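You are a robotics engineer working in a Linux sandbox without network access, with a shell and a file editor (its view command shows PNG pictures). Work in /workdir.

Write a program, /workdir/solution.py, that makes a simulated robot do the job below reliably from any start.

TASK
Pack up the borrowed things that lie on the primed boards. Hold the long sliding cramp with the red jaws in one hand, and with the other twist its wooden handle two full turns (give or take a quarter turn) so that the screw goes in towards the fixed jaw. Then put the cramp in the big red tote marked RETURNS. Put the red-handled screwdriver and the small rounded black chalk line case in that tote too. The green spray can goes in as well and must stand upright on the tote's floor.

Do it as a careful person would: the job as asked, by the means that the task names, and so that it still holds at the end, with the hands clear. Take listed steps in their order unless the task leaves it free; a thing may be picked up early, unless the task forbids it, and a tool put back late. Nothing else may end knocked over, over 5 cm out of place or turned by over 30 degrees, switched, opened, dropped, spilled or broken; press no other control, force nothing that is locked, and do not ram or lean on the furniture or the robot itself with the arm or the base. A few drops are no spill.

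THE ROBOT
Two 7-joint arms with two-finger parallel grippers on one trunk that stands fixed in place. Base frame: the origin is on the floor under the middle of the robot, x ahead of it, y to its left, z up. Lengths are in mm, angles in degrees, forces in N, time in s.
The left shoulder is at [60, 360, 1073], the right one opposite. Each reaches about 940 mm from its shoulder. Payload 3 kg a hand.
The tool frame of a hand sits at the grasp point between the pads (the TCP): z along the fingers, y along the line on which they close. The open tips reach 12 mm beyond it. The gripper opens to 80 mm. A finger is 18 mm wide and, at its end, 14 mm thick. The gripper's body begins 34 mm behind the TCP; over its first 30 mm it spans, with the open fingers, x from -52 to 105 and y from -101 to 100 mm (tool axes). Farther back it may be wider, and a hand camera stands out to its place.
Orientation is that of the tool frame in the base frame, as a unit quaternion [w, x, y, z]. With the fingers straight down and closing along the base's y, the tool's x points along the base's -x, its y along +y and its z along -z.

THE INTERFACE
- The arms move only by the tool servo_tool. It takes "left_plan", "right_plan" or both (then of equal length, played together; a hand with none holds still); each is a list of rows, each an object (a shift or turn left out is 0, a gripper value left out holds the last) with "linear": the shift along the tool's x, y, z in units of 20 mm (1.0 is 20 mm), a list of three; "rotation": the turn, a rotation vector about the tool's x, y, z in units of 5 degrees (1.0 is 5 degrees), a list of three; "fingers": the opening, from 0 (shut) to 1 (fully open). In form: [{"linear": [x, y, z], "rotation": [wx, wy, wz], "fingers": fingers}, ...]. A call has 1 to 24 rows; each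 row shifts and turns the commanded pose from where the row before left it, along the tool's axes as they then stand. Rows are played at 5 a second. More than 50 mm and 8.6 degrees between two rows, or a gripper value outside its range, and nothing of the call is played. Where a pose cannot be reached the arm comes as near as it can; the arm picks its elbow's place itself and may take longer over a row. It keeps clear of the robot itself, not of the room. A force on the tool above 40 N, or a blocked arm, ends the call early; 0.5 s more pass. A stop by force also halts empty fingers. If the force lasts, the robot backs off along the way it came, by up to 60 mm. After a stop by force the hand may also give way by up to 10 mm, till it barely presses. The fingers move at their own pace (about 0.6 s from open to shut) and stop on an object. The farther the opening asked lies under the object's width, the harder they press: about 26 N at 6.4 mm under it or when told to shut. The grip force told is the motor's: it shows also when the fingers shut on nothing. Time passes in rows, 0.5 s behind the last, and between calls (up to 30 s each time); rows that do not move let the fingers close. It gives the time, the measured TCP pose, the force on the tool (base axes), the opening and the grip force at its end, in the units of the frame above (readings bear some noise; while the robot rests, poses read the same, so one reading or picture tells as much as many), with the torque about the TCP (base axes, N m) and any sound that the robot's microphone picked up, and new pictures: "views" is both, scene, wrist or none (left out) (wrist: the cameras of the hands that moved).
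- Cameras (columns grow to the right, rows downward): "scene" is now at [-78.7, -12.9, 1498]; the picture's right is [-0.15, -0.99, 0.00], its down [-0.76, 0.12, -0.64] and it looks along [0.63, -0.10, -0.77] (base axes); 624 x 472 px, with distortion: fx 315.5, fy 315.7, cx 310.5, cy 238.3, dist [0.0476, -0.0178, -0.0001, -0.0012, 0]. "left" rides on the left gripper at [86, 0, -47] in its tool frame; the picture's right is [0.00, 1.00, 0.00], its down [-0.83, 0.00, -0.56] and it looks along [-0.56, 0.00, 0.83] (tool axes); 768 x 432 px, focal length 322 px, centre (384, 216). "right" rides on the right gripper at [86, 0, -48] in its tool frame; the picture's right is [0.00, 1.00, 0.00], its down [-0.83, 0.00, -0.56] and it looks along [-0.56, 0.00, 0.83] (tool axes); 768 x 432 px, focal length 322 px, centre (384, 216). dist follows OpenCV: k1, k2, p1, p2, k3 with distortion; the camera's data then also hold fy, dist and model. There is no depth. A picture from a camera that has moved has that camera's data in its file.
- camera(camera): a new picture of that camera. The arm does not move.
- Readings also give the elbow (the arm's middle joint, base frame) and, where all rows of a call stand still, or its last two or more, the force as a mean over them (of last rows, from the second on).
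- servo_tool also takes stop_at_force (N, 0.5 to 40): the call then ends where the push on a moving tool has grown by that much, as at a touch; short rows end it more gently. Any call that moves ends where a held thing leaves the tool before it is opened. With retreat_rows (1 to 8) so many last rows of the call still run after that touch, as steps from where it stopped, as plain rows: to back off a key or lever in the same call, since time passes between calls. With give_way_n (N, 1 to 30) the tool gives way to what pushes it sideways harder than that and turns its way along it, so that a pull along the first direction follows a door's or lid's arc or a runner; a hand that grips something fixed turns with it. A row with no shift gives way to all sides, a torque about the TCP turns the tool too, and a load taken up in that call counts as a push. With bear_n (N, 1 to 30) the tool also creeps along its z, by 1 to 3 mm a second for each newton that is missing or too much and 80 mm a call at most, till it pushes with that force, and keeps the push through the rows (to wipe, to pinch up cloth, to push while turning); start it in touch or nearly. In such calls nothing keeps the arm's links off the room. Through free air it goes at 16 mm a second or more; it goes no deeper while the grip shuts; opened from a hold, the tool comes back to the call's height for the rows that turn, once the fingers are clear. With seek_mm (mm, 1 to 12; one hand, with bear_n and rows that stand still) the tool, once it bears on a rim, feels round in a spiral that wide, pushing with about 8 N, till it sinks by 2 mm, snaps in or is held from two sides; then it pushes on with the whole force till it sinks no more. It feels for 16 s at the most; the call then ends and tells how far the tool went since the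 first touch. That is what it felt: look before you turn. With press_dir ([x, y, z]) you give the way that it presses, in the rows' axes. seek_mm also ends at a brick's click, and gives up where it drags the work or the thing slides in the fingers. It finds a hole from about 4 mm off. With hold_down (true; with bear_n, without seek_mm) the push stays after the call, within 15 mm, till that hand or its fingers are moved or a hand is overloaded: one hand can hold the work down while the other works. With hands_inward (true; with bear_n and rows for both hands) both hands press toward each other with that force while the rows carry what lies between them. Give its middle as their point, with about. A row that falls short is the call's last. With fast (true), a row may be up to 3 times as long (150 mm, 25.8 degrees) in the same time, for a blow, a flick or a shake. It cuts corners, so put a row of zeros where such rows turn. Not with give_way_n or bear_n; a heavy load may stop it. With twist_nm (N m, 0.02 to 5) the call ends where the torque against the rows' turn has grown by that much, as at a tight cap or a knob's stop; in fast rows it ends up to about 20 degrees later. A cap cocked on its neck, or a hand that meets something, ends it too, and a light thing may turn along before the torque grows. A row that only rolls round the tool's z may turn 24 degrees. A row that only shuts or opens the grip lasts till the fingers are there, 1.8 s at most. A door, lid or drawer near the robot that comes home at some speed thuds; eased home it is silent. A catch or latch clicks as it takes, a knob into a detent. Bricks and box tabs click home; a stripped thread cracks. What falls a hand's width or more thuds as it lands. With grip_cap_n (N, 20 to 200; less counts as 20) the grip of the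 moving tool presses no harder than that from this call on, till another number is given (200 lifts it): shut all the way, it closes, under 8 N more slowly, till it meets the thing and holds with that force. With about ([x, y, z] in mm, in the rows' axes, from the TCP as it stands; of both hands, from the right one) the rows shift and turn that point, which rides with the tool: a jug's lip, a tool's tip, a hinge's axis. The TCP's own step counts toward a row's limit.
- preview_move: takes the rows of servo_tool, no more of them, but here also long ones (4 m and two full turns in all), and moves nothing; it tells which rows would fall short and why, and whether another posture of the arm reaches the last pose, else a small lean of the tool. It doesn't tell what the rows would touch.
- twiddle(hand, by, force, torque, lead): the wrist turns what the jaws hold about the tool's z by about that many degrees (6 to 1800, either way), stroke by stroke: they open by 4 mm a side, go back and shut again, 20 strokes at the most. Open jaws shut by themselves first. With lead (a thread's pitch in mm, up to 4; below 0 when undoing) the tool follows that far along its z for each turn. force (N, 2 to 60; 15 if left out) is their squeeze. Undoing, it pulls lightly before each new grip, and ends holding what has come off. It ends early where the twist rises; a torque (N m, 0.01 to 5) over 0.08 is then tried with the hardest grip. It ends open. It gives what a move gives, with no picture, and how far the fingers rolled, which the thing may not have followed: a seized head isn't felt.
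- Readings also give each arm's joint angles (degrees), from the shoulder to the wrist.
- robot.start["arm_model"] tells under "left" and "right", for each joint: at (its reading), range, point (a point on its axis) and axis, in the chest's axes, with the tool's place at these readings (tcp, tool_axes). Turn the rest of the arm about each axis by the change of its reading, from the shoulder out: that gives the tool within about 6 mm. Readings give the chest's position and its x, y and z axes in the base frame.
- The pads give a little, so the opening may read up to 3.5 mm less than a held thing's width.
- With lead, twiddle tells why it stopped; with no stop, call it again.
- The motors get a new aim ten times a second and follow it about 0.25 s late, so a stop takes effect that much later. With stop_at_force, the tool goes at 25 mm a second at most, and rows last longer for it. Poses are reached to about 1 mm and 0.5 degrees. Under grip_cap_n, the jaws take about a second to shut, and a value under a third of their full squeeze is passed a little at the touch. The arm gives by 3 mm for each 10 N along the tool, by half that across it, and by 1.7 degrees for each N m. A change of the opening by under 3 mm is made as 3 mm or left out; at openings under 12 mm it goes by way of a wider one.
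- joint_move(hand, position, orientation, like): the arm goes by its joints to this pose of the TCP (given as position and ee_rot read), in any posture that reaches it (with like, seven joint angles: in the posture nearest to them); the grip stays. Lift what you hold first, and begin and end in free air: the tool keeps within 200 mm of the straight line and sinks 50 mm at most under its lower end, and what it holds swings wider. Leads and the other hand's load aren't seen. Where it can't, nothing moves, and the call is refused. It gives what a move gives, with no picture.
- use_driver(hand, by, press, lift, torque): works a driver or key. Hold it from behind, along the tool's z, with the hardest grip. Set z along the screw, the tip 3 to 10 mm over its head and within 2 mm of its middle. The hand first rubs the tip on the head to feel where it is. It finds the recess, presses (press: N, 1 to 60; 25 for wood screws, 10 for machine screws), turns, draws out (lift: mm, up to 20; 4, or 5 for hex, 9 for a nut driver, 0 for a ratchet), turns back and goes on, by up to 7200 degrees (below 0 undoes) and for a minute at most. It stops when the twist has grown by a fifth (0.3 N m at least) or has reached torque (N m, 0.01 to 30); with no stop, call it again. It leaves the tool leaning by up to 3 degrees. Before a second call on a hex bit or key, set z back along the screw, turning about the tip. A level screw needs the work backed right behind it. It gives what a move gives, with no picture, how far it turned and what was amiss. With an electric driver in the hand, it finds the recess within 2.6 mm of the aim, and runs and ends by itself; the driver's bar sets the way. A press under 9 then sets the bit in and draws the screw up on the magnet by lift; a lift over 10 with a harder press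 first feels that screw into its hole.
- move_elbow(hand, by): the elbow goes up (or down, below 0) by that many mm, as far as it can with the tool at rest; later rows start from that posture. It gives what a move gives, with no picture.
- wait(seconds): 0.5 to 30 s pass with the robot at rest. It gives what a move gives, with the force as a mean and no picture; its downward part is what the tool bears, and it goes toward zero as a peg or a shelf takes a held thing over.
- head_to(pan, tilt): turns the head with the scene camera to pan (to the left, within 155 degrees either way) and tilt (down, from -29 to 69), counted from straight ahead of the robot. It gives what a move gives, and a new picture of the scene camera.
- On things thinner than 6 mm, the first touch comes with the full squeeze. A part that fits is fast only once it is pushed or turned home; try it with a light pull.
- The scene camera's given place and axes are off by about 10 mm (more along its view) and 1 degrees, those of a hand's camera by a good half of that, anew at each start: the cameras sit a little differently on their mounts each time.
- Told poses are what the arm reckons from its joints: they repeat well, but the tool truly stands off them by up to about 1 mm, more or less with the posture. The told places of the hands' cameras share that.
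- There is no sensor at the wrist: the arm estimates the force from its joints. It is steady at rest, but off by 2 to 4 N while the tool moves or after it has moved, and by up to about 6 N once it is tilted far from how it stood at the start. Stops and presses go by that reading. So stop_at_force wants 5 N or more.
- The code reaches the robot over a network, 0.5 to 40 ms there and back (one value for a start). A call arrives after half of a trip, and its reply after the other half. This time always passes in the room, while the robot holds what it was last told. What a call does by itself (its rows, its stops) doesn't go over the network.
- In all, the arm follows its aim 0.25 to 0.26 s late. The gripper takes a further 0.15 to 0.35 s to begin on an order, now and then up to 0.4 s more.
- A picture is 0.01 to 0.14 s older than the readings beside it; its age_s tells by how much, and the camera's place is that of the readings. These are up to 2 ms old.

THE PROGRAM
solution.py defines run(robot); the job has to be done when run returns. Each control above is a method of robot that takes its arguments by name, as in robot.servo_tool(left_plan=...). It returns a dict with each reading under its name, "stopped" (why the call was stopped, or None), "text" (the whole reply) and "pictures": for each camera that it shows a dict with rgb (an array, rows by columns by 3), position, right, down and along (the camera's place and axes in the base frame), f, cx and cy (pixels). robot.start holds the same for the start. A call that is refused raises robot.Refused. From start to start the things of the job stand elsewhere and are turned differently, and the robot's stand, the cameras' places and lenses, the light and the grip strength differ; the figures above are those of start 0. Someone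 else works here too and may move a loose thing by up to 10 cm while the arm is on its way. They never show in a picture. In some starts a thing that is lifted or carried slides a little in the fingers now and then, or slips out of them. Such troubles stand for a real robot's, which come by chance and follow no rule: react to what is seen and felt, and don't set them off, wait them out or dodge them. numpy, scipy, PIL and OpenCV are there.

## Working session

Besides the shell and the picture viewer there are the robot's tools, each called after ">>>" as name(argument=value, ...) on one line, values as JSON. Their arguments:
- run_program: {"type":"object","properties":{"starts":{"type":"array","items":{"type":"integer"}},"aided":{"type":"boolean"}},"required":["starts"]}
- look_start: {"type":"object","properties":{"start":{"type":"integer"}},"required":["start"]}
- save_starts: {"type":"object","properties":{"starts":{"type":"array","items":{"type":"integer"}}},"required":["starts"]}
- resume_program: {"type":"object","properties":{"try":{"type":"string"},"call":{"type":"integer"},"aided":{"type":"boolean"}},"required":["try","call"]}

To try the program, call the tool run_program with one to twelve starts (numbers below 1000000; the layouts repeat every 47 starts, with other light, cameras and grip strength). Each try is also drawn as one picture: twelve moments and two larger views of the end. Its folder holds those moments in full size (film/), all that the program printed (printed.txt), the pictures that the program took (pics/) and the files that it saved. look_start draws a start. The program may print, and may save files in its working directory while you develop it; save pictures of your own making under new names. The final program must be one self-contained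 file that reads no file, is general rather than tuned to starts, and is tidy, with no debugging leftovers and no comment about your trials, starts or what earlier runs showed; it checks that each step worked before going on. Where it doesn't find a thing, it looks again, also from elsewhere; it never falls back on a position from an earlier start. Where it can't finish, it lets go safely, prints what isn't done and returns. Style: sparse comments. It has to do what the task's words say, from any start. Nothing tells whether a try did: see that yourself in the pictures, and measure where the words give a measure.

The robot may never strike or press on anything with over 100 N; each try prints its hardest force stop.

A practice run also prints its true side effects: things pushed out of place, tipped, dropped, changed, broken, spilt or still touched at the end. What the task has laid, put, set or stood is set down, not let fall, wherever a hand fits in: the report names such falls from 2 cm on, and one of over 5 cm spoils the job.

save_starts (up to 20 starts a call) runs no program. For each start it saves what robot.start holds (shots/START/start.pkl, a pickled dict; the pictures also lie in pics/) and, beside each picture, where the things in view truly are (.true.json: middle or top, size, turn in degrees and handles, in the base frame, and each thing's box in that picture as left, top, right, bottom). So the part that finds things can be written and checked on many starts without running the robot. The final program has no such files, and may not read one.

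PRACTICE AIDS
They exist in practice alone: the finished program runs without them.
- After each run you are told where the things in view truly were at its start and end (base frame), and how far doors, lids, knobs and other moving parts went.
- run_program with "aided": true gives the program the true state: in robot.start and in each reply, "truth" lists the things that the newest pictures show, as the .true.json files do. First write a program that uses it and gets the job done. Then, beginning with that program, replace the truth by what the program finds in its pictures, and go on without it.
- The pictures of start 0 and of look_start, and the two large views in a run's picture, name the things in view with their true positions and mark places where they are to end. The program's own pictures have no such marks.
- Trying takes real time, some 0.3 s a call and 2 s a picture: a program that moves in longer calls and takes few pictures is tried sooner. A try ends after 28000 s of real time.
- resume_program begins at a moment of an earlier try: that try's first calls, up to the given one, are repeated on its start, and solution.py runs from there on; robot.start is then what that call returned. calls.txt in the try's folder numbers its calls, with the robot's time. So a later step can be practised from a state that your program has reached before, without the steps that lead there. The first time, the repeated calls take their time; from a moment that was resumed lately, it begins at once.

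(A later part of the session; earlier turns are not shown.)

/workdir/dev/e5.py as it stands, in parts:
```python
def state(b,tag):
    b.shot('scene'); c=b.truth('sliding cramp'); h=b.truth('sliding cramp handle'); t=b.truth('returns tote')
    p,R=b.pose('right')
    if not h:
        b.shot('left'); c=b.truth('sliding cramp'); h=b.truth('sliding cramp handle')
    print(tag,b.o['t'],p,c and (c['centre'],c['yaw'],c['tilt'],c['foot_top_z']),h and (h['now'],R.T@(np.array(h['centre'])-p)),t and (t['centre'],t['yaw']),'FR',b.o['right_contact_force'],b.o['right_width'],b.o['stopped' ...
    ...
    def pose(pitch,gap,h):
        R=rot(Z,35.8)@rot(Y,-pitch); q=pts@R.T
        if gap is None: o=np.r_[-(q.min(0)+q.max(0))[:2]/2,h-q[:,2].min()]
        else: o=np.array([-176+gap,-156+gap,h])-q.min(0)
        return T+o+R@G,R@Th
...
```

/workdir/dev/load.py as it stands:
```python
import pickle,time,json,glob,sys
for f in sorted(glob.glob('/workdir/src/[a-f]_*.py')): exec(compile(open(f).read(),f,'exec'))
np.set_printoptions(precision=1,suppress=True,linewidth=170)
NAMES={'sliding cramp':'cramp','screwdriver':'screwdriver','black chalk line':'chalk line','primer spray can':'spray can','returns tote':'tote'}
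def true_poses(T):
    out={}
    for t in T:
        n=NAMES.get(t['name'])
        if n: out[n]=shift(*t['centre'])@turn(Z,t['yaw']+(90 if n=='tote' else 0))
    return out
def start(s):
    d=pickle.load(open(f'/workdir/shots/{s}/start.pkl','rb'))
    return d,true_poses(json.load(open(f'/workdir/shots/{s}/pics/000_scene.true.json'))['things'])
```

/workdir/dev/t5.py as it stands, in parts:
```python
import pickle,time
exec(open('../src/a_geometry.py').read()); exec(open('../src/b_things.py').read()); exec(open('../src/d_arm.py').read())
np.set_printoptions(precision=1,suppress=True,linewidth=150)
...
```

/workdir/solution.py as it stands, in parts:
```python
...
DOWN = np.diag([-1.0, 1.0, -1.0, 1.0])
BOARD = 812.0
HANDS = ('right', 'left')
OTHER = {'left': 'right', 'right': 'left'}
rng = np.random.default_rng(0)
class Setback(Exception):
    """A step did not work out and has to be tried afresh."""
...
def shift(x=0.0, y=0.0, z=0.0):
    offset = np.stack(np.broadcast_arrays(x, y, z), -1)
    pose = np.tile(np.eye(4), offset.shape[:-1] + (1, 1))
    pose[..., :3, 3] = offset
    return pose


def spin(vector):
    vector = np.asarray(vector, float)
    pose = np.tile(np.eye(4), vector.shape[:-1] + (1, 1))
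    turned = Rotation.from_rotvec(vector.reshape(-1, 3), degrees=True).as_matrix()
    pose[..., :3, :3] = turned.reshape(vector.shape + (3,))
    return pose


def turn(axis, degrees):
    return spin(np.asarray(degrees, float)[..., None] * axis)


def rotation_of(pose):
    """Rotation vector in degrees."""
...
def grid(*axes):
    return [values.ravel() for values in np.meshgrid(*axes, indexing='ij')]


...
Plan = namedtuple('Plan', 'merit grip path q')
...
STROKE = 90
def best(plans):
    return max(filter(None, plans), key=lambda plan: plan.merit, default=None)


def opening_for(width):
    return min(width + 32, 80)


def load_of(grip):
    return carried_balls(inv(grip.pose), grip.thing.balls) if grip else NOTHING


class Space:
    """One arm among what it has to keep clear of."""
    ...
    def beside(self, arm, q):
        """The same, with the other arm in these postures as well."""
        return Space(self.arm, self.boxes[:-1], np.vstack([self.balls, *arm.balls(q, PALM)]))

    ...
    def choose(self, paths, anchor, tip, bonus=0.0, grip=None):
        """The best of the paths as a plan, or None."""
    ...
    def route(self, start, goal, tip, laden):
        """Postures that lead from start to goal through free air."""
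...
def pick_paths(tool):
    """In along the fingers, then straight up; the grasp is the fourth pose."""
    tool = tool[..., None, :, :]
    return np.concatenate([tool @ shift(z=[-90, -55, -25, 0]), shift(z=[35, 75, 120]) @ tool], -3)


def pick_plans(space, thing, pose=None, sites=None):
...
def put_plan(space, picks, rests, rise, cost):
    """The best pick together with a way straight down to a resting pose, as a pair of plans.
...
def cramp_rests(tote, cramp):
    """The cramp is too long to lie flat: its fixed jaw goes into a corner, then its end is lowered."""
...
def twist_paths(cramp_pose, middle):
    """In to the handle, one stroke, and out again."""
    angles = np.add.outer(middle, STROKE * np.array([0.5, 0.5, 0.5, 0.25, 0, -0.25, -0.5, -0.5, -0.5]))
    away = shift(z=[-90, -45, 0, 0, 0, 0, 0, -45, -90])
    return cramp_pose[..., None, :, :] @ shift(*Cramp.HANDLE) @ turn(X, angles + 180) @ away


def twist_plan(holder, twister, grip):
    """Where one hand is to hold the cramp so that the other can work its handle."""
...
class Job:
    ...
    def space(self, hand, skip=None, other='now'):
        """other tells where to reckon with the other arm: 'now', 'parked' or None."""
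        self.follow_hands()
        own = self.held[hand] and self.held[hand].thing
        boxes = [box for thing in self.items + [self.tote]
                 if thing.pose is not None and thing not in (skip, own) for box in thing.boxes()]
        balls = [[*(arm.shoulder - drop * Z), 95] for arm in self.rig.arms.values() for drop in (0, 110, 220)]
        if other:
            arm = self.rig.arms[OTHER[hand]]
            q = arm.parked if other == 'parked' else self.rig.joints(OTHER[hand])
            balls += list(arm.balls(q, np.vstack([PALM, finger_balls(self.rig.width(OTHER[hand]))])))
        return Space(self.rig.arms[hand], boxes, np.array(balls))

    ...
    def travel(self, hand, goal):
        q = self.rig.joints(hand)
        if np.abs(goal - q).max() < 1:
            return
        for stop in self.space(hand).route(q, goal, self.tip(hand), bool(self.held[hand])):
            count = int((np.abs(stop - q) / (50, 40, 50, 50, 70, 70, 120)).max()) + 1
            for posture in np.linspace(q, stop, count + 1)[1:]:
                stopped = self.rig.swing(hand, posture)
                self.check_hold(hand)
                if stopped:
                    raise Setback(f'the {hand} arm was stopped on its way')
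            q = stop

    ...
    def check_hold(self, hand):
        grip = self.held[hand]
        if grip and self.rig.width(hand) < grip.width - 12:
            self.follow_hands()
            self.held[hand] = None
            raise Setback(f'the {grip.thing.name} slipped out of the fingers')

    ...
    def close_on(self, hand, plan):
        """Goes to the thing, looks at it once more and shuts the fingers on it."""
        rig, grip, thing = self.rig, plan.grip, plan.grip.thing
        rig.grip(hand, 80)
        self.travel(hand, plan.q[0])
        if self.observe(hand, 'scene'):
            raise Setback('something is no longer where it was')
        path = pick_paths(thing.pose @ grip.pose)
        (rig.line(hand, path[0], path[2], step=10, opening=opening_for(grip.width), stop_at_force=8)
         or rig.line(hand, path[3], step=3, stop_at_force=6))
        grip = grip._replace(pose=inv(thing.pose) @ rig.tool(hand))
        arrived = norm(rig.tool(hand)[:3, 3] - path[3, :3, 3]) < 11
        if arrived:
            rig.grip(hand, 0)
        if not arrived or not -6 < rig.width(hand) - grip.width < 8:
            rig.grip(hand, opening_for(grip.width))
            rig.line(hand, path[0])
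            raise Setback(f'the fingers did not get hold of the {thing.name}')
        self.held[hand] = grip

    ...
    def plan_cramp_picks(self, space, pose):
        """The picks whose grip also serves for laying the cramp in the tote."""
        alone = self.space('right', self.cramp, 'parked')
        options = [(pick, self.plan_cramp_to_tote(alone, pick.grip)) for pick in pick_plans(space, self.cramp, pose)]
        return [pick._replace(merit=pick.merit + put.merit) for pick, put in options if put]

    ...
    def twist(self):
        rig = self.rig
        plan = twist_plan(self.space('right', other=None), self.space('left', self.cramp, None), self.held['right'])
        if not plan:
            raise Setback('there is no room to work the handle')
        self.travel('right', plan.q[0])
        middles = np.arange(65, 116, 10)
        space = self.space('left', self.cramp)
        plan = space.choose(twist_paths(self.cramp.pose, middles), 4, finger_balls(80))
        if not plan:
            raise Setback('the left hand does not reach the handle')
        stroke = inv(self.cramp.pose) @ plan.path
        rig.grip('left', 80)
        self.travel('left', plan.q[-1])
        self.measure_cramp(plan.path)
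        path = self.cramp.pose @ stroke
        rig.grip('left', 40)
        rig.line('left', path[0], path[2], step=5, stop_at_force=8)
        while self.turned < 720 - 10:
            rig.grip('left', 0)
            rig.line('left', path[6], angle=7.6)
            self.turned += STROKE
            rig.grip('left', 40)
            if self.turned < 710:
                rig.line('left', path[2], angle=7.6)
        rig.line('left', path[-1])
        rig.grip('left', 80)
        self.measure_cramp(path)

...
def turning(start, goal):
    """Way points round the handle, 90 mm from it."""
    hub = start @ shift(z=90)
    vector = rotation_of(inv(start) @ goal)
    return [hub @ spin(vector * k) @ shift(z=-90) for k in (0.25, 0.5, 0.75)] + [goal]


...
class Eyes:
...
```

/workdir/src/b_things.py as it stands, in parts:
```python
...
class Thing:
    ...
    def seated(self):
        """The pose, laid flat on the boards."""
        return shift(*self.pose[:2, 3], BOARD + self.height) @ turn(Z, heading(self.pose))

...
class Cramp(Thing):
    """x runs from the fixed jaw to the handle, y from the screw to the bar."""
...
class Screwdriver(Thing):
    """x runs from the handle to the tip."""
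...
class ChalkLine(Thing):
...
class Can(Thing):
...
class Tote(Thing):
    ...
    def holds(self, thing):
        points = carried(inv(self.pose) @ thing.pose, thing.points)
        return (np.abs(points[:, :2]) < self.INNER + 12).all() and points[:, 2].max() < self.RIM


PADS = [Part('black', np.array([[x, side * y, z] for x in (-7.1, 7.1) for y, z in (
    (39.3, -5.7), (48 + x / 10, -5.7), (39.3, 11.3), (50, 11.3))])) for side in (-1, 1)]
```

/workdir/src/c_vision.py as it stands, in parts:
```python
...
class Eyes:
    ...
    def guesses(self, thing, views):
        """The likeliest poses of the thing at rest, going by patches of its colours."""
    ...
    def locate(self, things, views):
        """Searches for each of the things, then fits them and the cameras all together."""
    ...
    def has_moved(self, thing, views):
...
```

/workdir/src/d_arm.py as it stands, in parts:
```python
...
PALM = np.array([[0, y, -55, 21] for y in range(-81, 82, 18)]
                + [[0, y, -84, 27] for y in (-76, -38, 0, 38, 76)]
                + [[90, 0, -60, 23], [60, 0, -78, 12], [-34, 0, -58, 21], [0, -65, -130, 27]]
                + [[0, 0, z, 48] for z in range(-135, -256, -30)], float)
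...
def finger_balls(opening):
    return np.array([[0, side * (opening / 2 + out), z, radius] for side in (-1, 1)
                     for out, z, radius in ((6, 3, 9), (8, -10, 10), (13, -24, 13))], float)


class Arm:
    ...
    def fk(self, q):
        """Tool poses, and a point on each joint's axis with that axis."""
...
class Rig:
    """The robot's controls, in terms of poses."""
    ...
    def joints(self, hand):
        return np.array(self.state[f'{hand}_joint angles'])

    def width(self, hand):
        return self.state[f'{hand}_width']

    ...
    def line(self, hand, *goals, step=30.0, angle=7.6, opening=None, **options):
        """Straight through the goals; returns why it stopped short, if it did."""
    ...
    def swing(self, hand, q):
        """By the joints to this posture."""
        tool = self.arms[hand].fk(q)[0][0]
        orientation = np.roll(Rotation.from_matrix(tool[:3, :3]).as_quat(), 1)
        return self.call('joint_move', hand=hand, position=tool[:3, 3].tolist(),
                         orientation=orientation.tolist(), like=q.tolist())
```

```bash
cd /workdir; export OMP_NUM_THREADS=1 OPENBLAS_NUM_THREADS=1
python - <<'E'
def sub(f,a,b):
    s=open(f).read(); assert s.count(a)==1,(f,a,s.count(a)); open(f,'w').write(s.replace(a,b))
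B='src/b_things.py'; D='src/d_arm.py'
sub(B,"""for x in (-7.1, 7.1) for y, z in (
    (39.3, -5.7), (48 + x / 10, -5.7), (39.3, 11.3), (50, 11.3))]))""","""for x in (-6.5, 7.7) for y, z in (
    (39.3, -6.5), (48 + x / 10, -6.5), (39.3, 10.5), (50, 10.5))]))""")
sub(D,'''        """By the joints to this posture."""
        tool = self.arms[hand].fk(q)[0][0]
        orientation = np.roll(Rotation.from_matrix(tool[:3, :3]).as_quat(), 1)
        return self.call('joint_move', hand=hand, position=tool[:3, 3].tolist(),
                         orientation=orientation.tolist(), like=q.tolist())
''','''        """By the joints to this posture or, if that is refused, by the servo along the same way."""
        tools = self.arms[hand].fk(np.linspace(self.joints(hand), q, 9)[1:])[0]
        orientation = np.roll(Rotation.from_matrix(tools[-1, :3, :3]).as_quat(), 1)
        try:
            return self.call('joint_move', hand=hand, position=tools[-1, :3, 3].tolist(),
                             orientation=orientation.tolist(), like=q.tolist())
        except Setback:
            return self.line(hand, *tools)
''')
E
cat > src/f_job.py <<'E'

# ---------------------------------------------------------------- the job

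RAISE = 18
TWIST = 720
ATTEMPTS = 8
IN_HAND = (3, 1, 4, 1.5, 3, 1)  # how far a held thing may have slid and turned


class Job:
    def __init__(self, robot):
        self.rig = Rig(robot)
        self.tote = Tote()
        self.items = self.cramp, _, _, self.can = Cramp(), Screwdriver(), ChalkLine(), Can()
        self.eyes = Eyes(self.rig, [self.tote, *self.items])
        self.held = dict.fromkeys(HANDS)
        self.packed, self.places = [], []
        self.turned = 0.0
        self.in_doubt = True

    # -- moving about

    def follow_hands(self):
        for hand, grip in self.held.items():
            if grip:
                grip.thing.pose = self.rig.tool(hand) @ inv(grip.pose)

    def space(self, hand, skip=None, other='now'):
        """other tells where to reckon with the other arm: 'now', 'parked' or None."""
        self.follow_hands()
        own = self.held[hand] and self.held[hand].thing
        boxes = [box for thing in self.eyes.things
                 if thing.pose is not None and thing not in (skip, own) for box in thing.boxes()]
        if not self.places:
            boxes.append((shift(750, 0, BOARD), (400, 900, 210)))  # whatever may stand on the boards
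        balls = [[*(arm.shoulder - drop * Z), 95] for arm in self.rig.arms.values() for drop in (0, 110, 220)]
        if other:
            arm = self.rig.arms[OTHER[hand]]
            q = arm.parked if other == 'parked' else self.rig.joints(OTHER[hand])
            balls += list(arm.balls(q, np.vstack([PALM, finger_balls(self.rig.width(OTHER[hand]))])))
        return Space(self.rig.arms[hand], boxes, np.array(balls))

    def tip(self, hand):
        return np.vstack([finger_balls(self.rig.width(hand)), load_of(self.held[hand])])

    def travel(self, hand, goal):
        q = self.rig.joints(hand)
        if np.abs(goal - q).max() < 1:
            return
        for stop in self.space(hand).route(q, goal, self.tip(hand), bool(self.held[hand])):
            count = int((np.abs(stop - q) / (50, 40, 50, 50, 70, 70, 120)).max()) + 1
            for posture in np.linspace(q, stop, count + 1)[1:]:
                stopped = self.rig.swing(hand, posture)
                self.check_hold(hand)
                if stopped:
                    raise Setback(f'the {hand} arm was stopped on its way')
            q = stop

    def park(self, hand):
        parked = self.rig.arms[hand].parked
        if not self.held[hand] and np.abs(self.rig.joints(hand) - parked).max() > 12:
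            self.travel(hand, parked)

    def check_hold(self, hand):
        """If the load is gone, the empty hand rises clear of it."""
        rig, grip = self.rig, self.held[hand]
        if grip and rig.state['stopped']:
            rig.grip(hand, 0)
        if grip and rig.width(hand) < grip.width - 10:
            self.follow_hands()
            self.held[hand], grip.thing.pose = None, grip.thing.seated()
            tool = rig.tool(hand)
            rig.line(hand, shift(z=max(1060 - tool[2, 3], 0)) @ tool, step=15)
            raise Setback(f'the {grip.thing.name} slipped out of the fingers')

    # -- looking

    def lying(self):
        """The tote and the things that are neither in it nor in a hand."""
        away = self.packed + [grip.thing for grip in self.held.values() if grip]
        return [thing for thing in self.eyes.things if thing not in away]

    def look_at(self, hand, target, distance, rolls):
        """Brings a hand's camera to where it sees the target from about that distance; gives its view, if any."""
        lean, bearing, roll = grid((0, 15, 30), range(0, 360, 30), rolls)
        tools = (shift(*target) @ turn(Z, bearing) @ turn(Y, -lean) @ turn(Z, roll - bearing) @ turn(Y, 27)
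                 @ DOWN @ shift(-86, 0, 47) @ shift(*(-distance * turn(Y, -27)[:3, 2])))
        plan = self.space(hand).choose(tools[:, None], 0, self.tip(hand), -lean / 40)
        if not plan:
            return []
        self.travel(hand, plan.q[0])
        self.rig.grip(hand, 80)
        return [self.eyes.view(hand)]

    def look_round(self, target):
        views = []
        for hand in HANDS:
            if self.held[hand]:
                views.append(self.eyes.view(hand))
            else:
                self.park(OTHER[hand])
                for rolls in ((-80, -60), (80, 60)):
                    views += self.look_at(hand, target, 500, rolls)
        self.park('left')
        return views + [self.eyes.view('scene')]

    def survey(self):
        """Finds what lies about, looking from further places for as long as something is missing."""
        eyes, tote, things = self.eyes, self.tote, self.lying()
        views = [] if self.places else [eyes.view(name, fresh=False) for name in eyes.cameras]
        poses = [pose for thing in things for pose in (eyes.guesses(thing, views)[:1] if views else [thing.pose])]
        middle = np.mean([pose[:2, 3] for pose in poses if pose is not None] or [(600, 0)], 0)
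        before = tote.pose
        for offset in ((0, 40), (150, 200), (-200, 150), (0, -250)):
            views += self.look_round((*(middle + offset), BOARD))
            eyes.locate(things, views)
            if all(thing.pose is not None for thing in things):
                break
        if tote.pose is None:
            tote.pose = before
            raise Setback('the tote is not to be seen')
        if self.packed:
            motion = max(tote.pose @ turn(Z, [0, 180]) @ inv(before), key=lambda motion: motion[0, 0])
            for thing in self.packed:
                thing.pose = motion @ thing.pose
        found = [thing for thing in things[1:] if thing.pose is not None]
        self.packed += [thing for thing in found if tote.holds(thing)]
        self.places += [thing.pose[:2, 3] for thing in found if not tote.holds(thing)]
        self.in_doubt = False

    def observe(self, hand):
        """Makes sure that nothing has been moved; gives the hand's view."""
        self.follow_hands()
        views = [self.eyes.view(name) for name in (hand, 'scene')]
        for thing in self.lying():
            if thing.pose is not None and self.eyes.has_moved(thing, views):
                raise Setback(f'the {thing.name} is no longer where it was')
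        return views[0]

    def refit_grip(self, hand, views):
        """Finds how the load sits in the hand by now."""
        self.follow_hands()
        grip = self.held[hand]
        seen = self.eyes.follow(grip.thing, views, IN_HAND)
        self.held[hand] = grip._replace(pose=inv(grip.thing.pose) @ self.rig.tool(hand))
        return seen

    # -- taking and setting down

    def close_on(self, hand, plan):
        """Goes to the thing, looks at it once more and shuts the fingers on it."""
        rig, grip, thing = self.rig, plan.grip, plan.grip.thing
        self.travel(hand, plan.q[0])
        rig.grip(hand, 80)
        if not self.eyes.follow(thing, [self.observe(hand)]):
            raise Setback(f'the {thing.name} is not where it was expected')
        path = pick_paths(thing.pose @ grip.pose)
        (rig.line(hand, path[0], path[2], step=10, opening=opening_for(grip.width), stop_at_force=8)
         or rig.line(hand, path[3], step=3, stop_at_force=6))
        grip = grip._replace(pose=inv(thing.pose) @ rig.tool(hand))
        arrived = norm(rig.tool(hand)[:3, 3] - path[3, :3, 3]) < 11
        if arrived:
            rig.grip(hand, 0)
        if not arrived or not -6 < rig.width(hand) - grip.width < 8:
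            rig.grip(hand, opening_for(grip.width))
            rig.line(hand, path[0])
            raise Setback(f'the fingers did not get hold of the {thing.name}')
        self.held[hand] = grip

    def lift(self, hand):
        tool = self.rig.tool(hand)
        for height, step in ((35, 8), (120, 20)):
            self.rig.line(hand, shift(z=height) @ tool, step=step)
            self.check_hold(hand)

    def release(self, hand, clear):
        """Opens a little, rises straight up by that much and sees where the thing has come to rest."""
        self.follow_hands()
        grip, tool = self.held[hand], self.rig.tool(hand)
        self.rig.grip(hand, grip.width + 14)
        self.held[hand] = None
        self.rig.line(hand, shift(z=30) @ tool, step=8)
        self.rig.line(hand, shift(z=clear) @ tool)
        if self.tote.holds(grip.thing):
            self.packed.append(grip.thing)
        self.eyes.follow(grip.thing, [self.eyes.view(hand)], grip.thing.spread)

    def put(self, hand, plan):
        """Carries the load over its place and lowers it until it stands on what is below."""
        rig, thing, before = self.rig, plan.grip.thing, self.tote.pose
        self.travel(hand, plan.q[0])
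        view = self.observe(hand)
        self.eyes.follow(self.tote, [view])
        self.refit_grip(hand, [view])
        path = self.tote.pose @ inv(before) @ plan.path @ inv(plan.grip.pose) @ self.held[hand].pose
        (rig.line(hand, path[0], shift(z=16) @ path[-1], step=5, stop_at_force=9)
         or rig.line(hand, shift(z=-6) @ path[-1], step=1.5, stop_at_force=6))
        self.check_hold(hand)
        height = rig.tool(hand)[2, 3]
        if height > path[-1, 2, 3] + 16:
            rig.line(hand, path[0])
            raise Setback(f'the {thing.name} met something on its way down')
        self.release(hand, path[0, 2, 3] - height)

    def plan_to_tote(self, space, picks):
        thing, tote = picks[0].grip.thing, self.tote
        x, y, yaw = rng.uniform(-1, 1, (3, 4000))
        rests = tote.pose @ shift(x * 150, y * 130, tote.FLOOR + thing.height) @ turn(Z, 180 * yaw)

        def cost(poses):
            return 100.0 * (np.abs((inv(tote.pose) @ poses)[:, :2, 3]) > tote.INNER).any(1)

        return put_plan(space, picks, rests, 235, cost)

    def plan_to_board(self, space, picks):
        """To a spot between those where things have lain, near the arm that serves the tote."""
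        thing, places = picks[0].grip.thing, np.array(self.places)
        spots = rng.dirichlet(np.full(len(places), 1.6 / len(places)), 1500) @ places
        spots += 0.1 * (places.mean(0) - spots)
        rests = shift(*spots.T, BOARD + thing.height) @ turn(Z, rng.uniform(0, 360, len(spots)))
        shoulder = min((arm.shoulder[:2] for arm in self.rig.arms.values()),
                       key=lambda place: norm(place - self.tote.pose[:2, 3]))

        def cost(poses):
            place = poses[:, :2, 3]
            astray = norm(place[:, None] - spots[:300], axis=2).min(1)
            return (norm(place - shoulder, axis=1) - 620).clip(0) / 100 + (astray - 10).clip(0) / 5

        return put_plan(space, picks, rests, 110, cost)

    def move(self, thing, *planners):
        """Takes the thing, unless a hand has it already, and sets it down by the first planner that finds a way."""
        hands = [hand for hand in HANDS if self.held[hand]] or HANDS
        spaces = {hand: self.space(hand, thing, 'parked') for hand in hands}
        picks = {hand: [Plan(0, self.held[hand], None, None)] if self.held[hand] else pick_plans(spaces[hand], thing)
                 for hand in hands}
        for planner in planners:
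            options = [(hand, planner(spaces[hand], picks[hand])) for hand in hands if picks[hand]]
            options = [(hand, *plans) for hand, plans in options if plans]
            if options:
                hand, pick, put = max(options, key=lambda option: option[2].merit)
                self.park(OTHER[hand])
                if not self.held[hand]:
                    self.close_on(hand, pick)
                    self.lift(hand)
                return self.put(hand, put)
        raise Setback(f'there is no way to move the {thing.name}')

    # -- the cramp

    def plan_cramp_to_tote(self, space, grip):
        paths = cramp_rests(self.tote, self.cramp) @ grip.pose
        return space.choose(paths, 4, finger_balls(grip.width + 14), grip=grip)

    def plan_cramp_picks(self, space, pose):
        """The picks whose grip also serves for laying the cramp in the tote."""
        alone = self.space('right', self.cramp, 'parked')
        options = [(pick, self.plan_cramp_to_tote(alone, pick.grip)) for pick in pick_plans(space, self.cramp, pose)]
        return [pick._replace(merit=pick.merit + put.merit) for pick, put in options if put]

    def plan_deep_grip(self):
        """On the board the bar reaches only the finger tips, so the left hand first raises one end."""
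        cramp, options = self.cramp, []
        left, right = self.space('left', cramp, None), self.space('right', cramp, None)
        for along, pivot in cramp.ENDS:
            tipped = cramp.tipped(pivot, BOARD + RAISE)
            sites = [((along, 30, -2), Y, 18, (0, 15, 30, 42), 0)]
            raisings = pick_plans(left, cramp, sites=sites)
            for pick in self.plan_cramp_picks(right, tipped)[:4]:
                raisings += pick_plans(left.beside(right.arm, pick.q[3:4]), cramp, sites=sites)[:2]
            for raising in raisings:
                picks = self.plan_cramp_picks(right.beside(left.arm, raising.q[[0, 3]]), tipped)
                options += [(raising, inv(cramp.pose) @ tipped, pick) for pick in picks]
        return max(options, key=lambda option: option[0].merit + option[2].merit, default=None)

    def take_deep_grip(self, raising, tipping, pick):
        rig = self.rig
        self.park('right')
        self.close_on('left', raising)
        down = rig.tool('left')
        try:
            rig.line('left', self.cramp.pose @ tipping @ self.held['left'].pose, step=6)
            self.check_hold('left')
            self.close_on('right', pick)
        finally:
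            if self.held['left']:
                if not self.held['right']:
                    rig.line('left', down, step=4, stop_at_force=10)
                    self.follow_hands()
                self.held['left'] = None
                rig.grip('left', 34)
                rig.line('left', rig.tool('left') @ shift(z=-90))
        self.park('left')

    def take_cramp(self):
        plans = self.plan_deep_grip()
        if plans:
            self.take_deep_grip(*plans)
        else:
            pick = best(self.plan_cramp_picks(self.space('right', self.cramp, 'parked'), self.cramp.pose))
            if not pick:
                return self.move(self.cramp, self.plan_to_board)
            self.park('left')
            self.close_on('right', pick)
        self.lift('right')

    def measure_cramp(self, path):
        """Finds how the cramp sits in the right hand, from both ends of the left hand's stroke."""
        rig, views = self.rig, []
        for tool in (path[-1], path[0]):
            rig.line('left', *turning(rig.tool('left'), tool))
            views.append(self.eyes.view('left'))
        self.check_hold('right')
        if not self.refit_grip('right', views + [self.eyes.view('right')]):
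            raise Setback('the cramp is not seen in the hand')

    def strokes(self, path):
        """Turns the handle on, a quarter turn at a time, for as long as all feels right."""
        rig = self.rig
        while self.turned < TWIST - 20:
            rig.grip('left', 0)
            if not 16 < rig.width('left') < 24:
                raise Setback('the fingers are not on the handle')
            start = rig.tool('left')
            stopped = rig.line('left', start @ turn(X, -min(STROKE, TWIST - self.turned)))
            self.turned -= rotation_of(inv(start) @ rig.tool('left'))[0]
            if stopped or rig.width('left') < 16 or rig.width('right') < 14:
                raise Setback('a stroke at the handle went amiss')
            rig.grip('left', 40)
            if self.turned < TWIST - 20:
                rig.line('left', path[2])

    def twist(self):
        rig = self.rig
        self.park('left')
        plan = twist_plan(self.space('right', other=None), self.space('left', self.cramp, None), self.held['right'])
        if not plan:
            raise Setback('there is no room to work the handle')
        self.travel('right', plan.q[0])
        plan = self.space('left', self.cramp).choose(
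            twist_paths(self.cramp.pose, np.arange(65, 116, 10)), 4, finger_balls(80))
        if not plan:
            raise Setback('the left hand does not reach the handle')
        stroke = inv(self.cramp.pose) @ plan.path
        self.travel('left', plan.q[-1])
        rig.grip('left', 80)
        self.measure_cramp(plan.path)
        path = self.cramp.pose @ stroke
        try:
            if rig.line('left', path[0], path[2], step=5, opening=44, stop_at_force=8):
                raise Setback('the left hand met the cramp on its way to the handle')
            self.strokes(path)
        finally:
            rig.grip('left', 44)
            rig.line('left', rig.tool('left') @ shift(z=-90), opening=80)
        self.measure_cramp(path)

    def lay_cramp(self):
        rig, before = self.rig, self.tote.pose
        self.park('left')
        plan = self.plan_cramp_to_tote(self.space('right'), self.held['right'])
        if not plan:
            raise Setback('there is no way into the tote for the cramp')
        self.travel('right', plan.q[0])
        view = self.observe('right')
        self.eyes.follow(self.tote, [view])
        self.refit_grip('right', [view])
        path = self.tote.pose @ inv(before) @ plan.path @ inv(plan.grip.pose) @ self.held['right'].pose
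        (rig.line('right', *path[:3], step=5, stop_at_force=10)
         or rig.line('right', *path[3:], step=2.5, angle=1, stop_at_force=12))
        self.check_hold('right')
        if rig.tool('right')[2, 3] > path[5, 2, 3] + 8:
            rig.line('right', path[2], path[0])
            raise Setback('the cramp met something on its way down')
        self.release('right', 200)

    # -- the whole

    def step(self, thing):
        if thing.pose is None:
            raise Setback(f'the {thing.name} is not to be seen')
        if thing is not self.cramp:
            self.move(thing, self.plan_to_tote, self.plan_to_board)
        elif not self.held['right']:
            self.take_cramp()
        elif self.turned < TWIST - 20:
            self.twist()
        else:
            self.lay_cramp()

    def pack(self, thing):
        for _ in range(ATTEMPTS):
            try:
                if self.in_doubt:
                    self.survey()
                if thing not in self.packed:
                    self.step(thing)
                if thing in self.packed:
                    return
            except Setback as setback:
                print(f'Setback: {setback}.')
                self.in_doubt = True

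    def run(self):
        for thing in self.items:
            self.pack(thing)
            if any(self.held.values()):
                break
        for hand in HANDS:
            self.park(hand)
        for thing in self.items:
            if thing not in self.packed:
                print(f'Not done: the {thing.name} is not in the tote.')


def turning(start, goal):
    """Way points round the handle, 90 mm from it."""
    hub = start @ shift(z=90)
    vector = rotation_of(inv(start) @ goal)
    return [hub @ spin(vector * k) @ shift(z=-90) for k in (0.25, 0.5, 0.75)] + [goal]


def run(robot):
    Job(robot).run()
E
cat > dev/wrap.py <<'E'

import pickle,time
NAMES={'sliding cramp':'cramp','screwdriver':'screwdriver','black chalk line':'chalk line','primer spray can':'spray can','returns tote':'tote'}
LOG=[]; J={'tag':'','truth':{}}
def fmt(e,d=0): return '['+' '.join(f'{v:.{d}f}' for v in e)+']'
def now(): return f"{J['job'].rig.state['t']:.0f}"
_view=Eyes.view
def view(self,name,fresh=True):
    v=_view(self,name,fresh); st=self.rig.state; j=J['job']
    T=st.get('truth') or []; T=T['things'] if isinstance(T,dict) else T
    for t in T:
        n=NAMES.get(t['name'],t['name']); J['truth'][n]=t
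    pic=dict(st['pictures'][name]); pic['rgb']=cv2.imencode('.png',np.ascontiguousarray(pic['rgb']))[1]
    LOG.append(dict(cam=name,tag=J['tag'],state={**{k:x for k,x in st.items() if k not in('arm_model','pictures')},'pictures':{name:pic}},
        held={h:g and (g.thing.name,g.pose) for h,g in j.held.items()},poses={t.name:t.pose for t in self.things},packed=[t.name for t in j.packed],
        cams={n:(c.pose,c.white) for n,c in self.cameras.items()},cov=self.covariance.copy()))
    return v
Eyes.view=view
def terr(t):
    x=J['truth'].get(t.name)
    if t.pose is None: return 'NONE'
    return fmt(t.pose[:3,3]-x['centre'])+(f"t{x['tilt']}" if x['tilt'] else '') if x else ''
_follow=Eyes.follow
def follow(self,thing,views,*a):
    b=thing.pose; F=[]; fit=self.fit; self.fit=lambda *x:(F.append(fit(*x)),F[-1])[1]
    r=_follow(self,thing,views,*a); del self.fit; d=inv(b)@thing.pose
    if thing.name!='tote' or not r: print(f"   #{len(LOG)-1} {thing.name[:5]} {'' if r else 'UNSEEN '}s{F[0].seen[thing]:.1f} m{F[0].match[thing]:.2f} d{fmt(np.r_[d[:3,3],rotation_of(d)])} e{terr(thing)}")
    return r
Eyes.follow=follow
_call=Rig.call
def call(self,control,**a):
    try: r=_call(self,control,**a)
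    except Setback as s: print(now(),str(s)[:70]); raise
    if r and 'as much as was asked' not in r: print(now(),control,str(r)[:100])
    elif r: print('   touch',fmt(self.tool('left' if 'left_plan' in a else 'right')[:3,3]))
    if control=='joint_move':
        e=np.abs(self.joints(a['hand'])-a['like']).max()
        if e>25: print(now(),'posture off',round(e),fmt(a['like']),fmt(self.joints(a['hand'])))
    return r
Rig.call=call
def _w(n):
    f=getattr(Job,n)
    def g(self,*a):
        J['tag']=n
        if n=='close_on': print(now(),'pick',a[0],a[1].grip.thing.name,f'{a[1].merit:.1f}',fmt(a[1].path[3,:3,2],1))
        elif n=='put': print(now(),'put',a[0],f'{a[1].merit:.1f}',fmt(a[1].path[-1,:3,3]))
        elif n in('twist','lay_cramp'): print(now(),n)
        r=f(self,*a)
        if n=='survey': print(now(),'survey',*[terr(t) for t in self.lying()])
        if n=='twist': print('   turned',round(self.turned),J['truth'].get('sliding cramp handle',{}).get('now'),'grip',fmt(self.held['right'].pose[:3,3]))
        return r
    setattr(Job,n,g)
for _n in ('close_on','put','twist','lay_cramp','survey','release','measure_cramp'): _w(_n)
def run(robot):
    J['job']=Job(robot); t0=time.time()
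    try: J['job'].run()
    finally:
        print(now(),'end; real',round(time.time()-t0),'cpu',round(time.process_time()))
        pickle.dump((robot.start['arm_model'],LOG),open('log.pkl','wb'))
E
cat > mk.sh <<'E'
#!/bin/sh
cd /workdir; cat src/[a-f]_*.py "$@" > solution.py; python -m py_compile solution.py && wc -l solution.py
E
chmod +x mk.sh; ./mk.sh dev/wrap.py
python - <<'E'
exec(open('/workdir/dev/load.py').read())
p=twist_paths(np.eye(4),np.array([90.]))[0]
print(rotation_of(inv(p[2])@p[6]), p[2][:3,0])
E
```

```text
1430 solution.py
[-90.   0.   0.] [1. 0. 0.]
```

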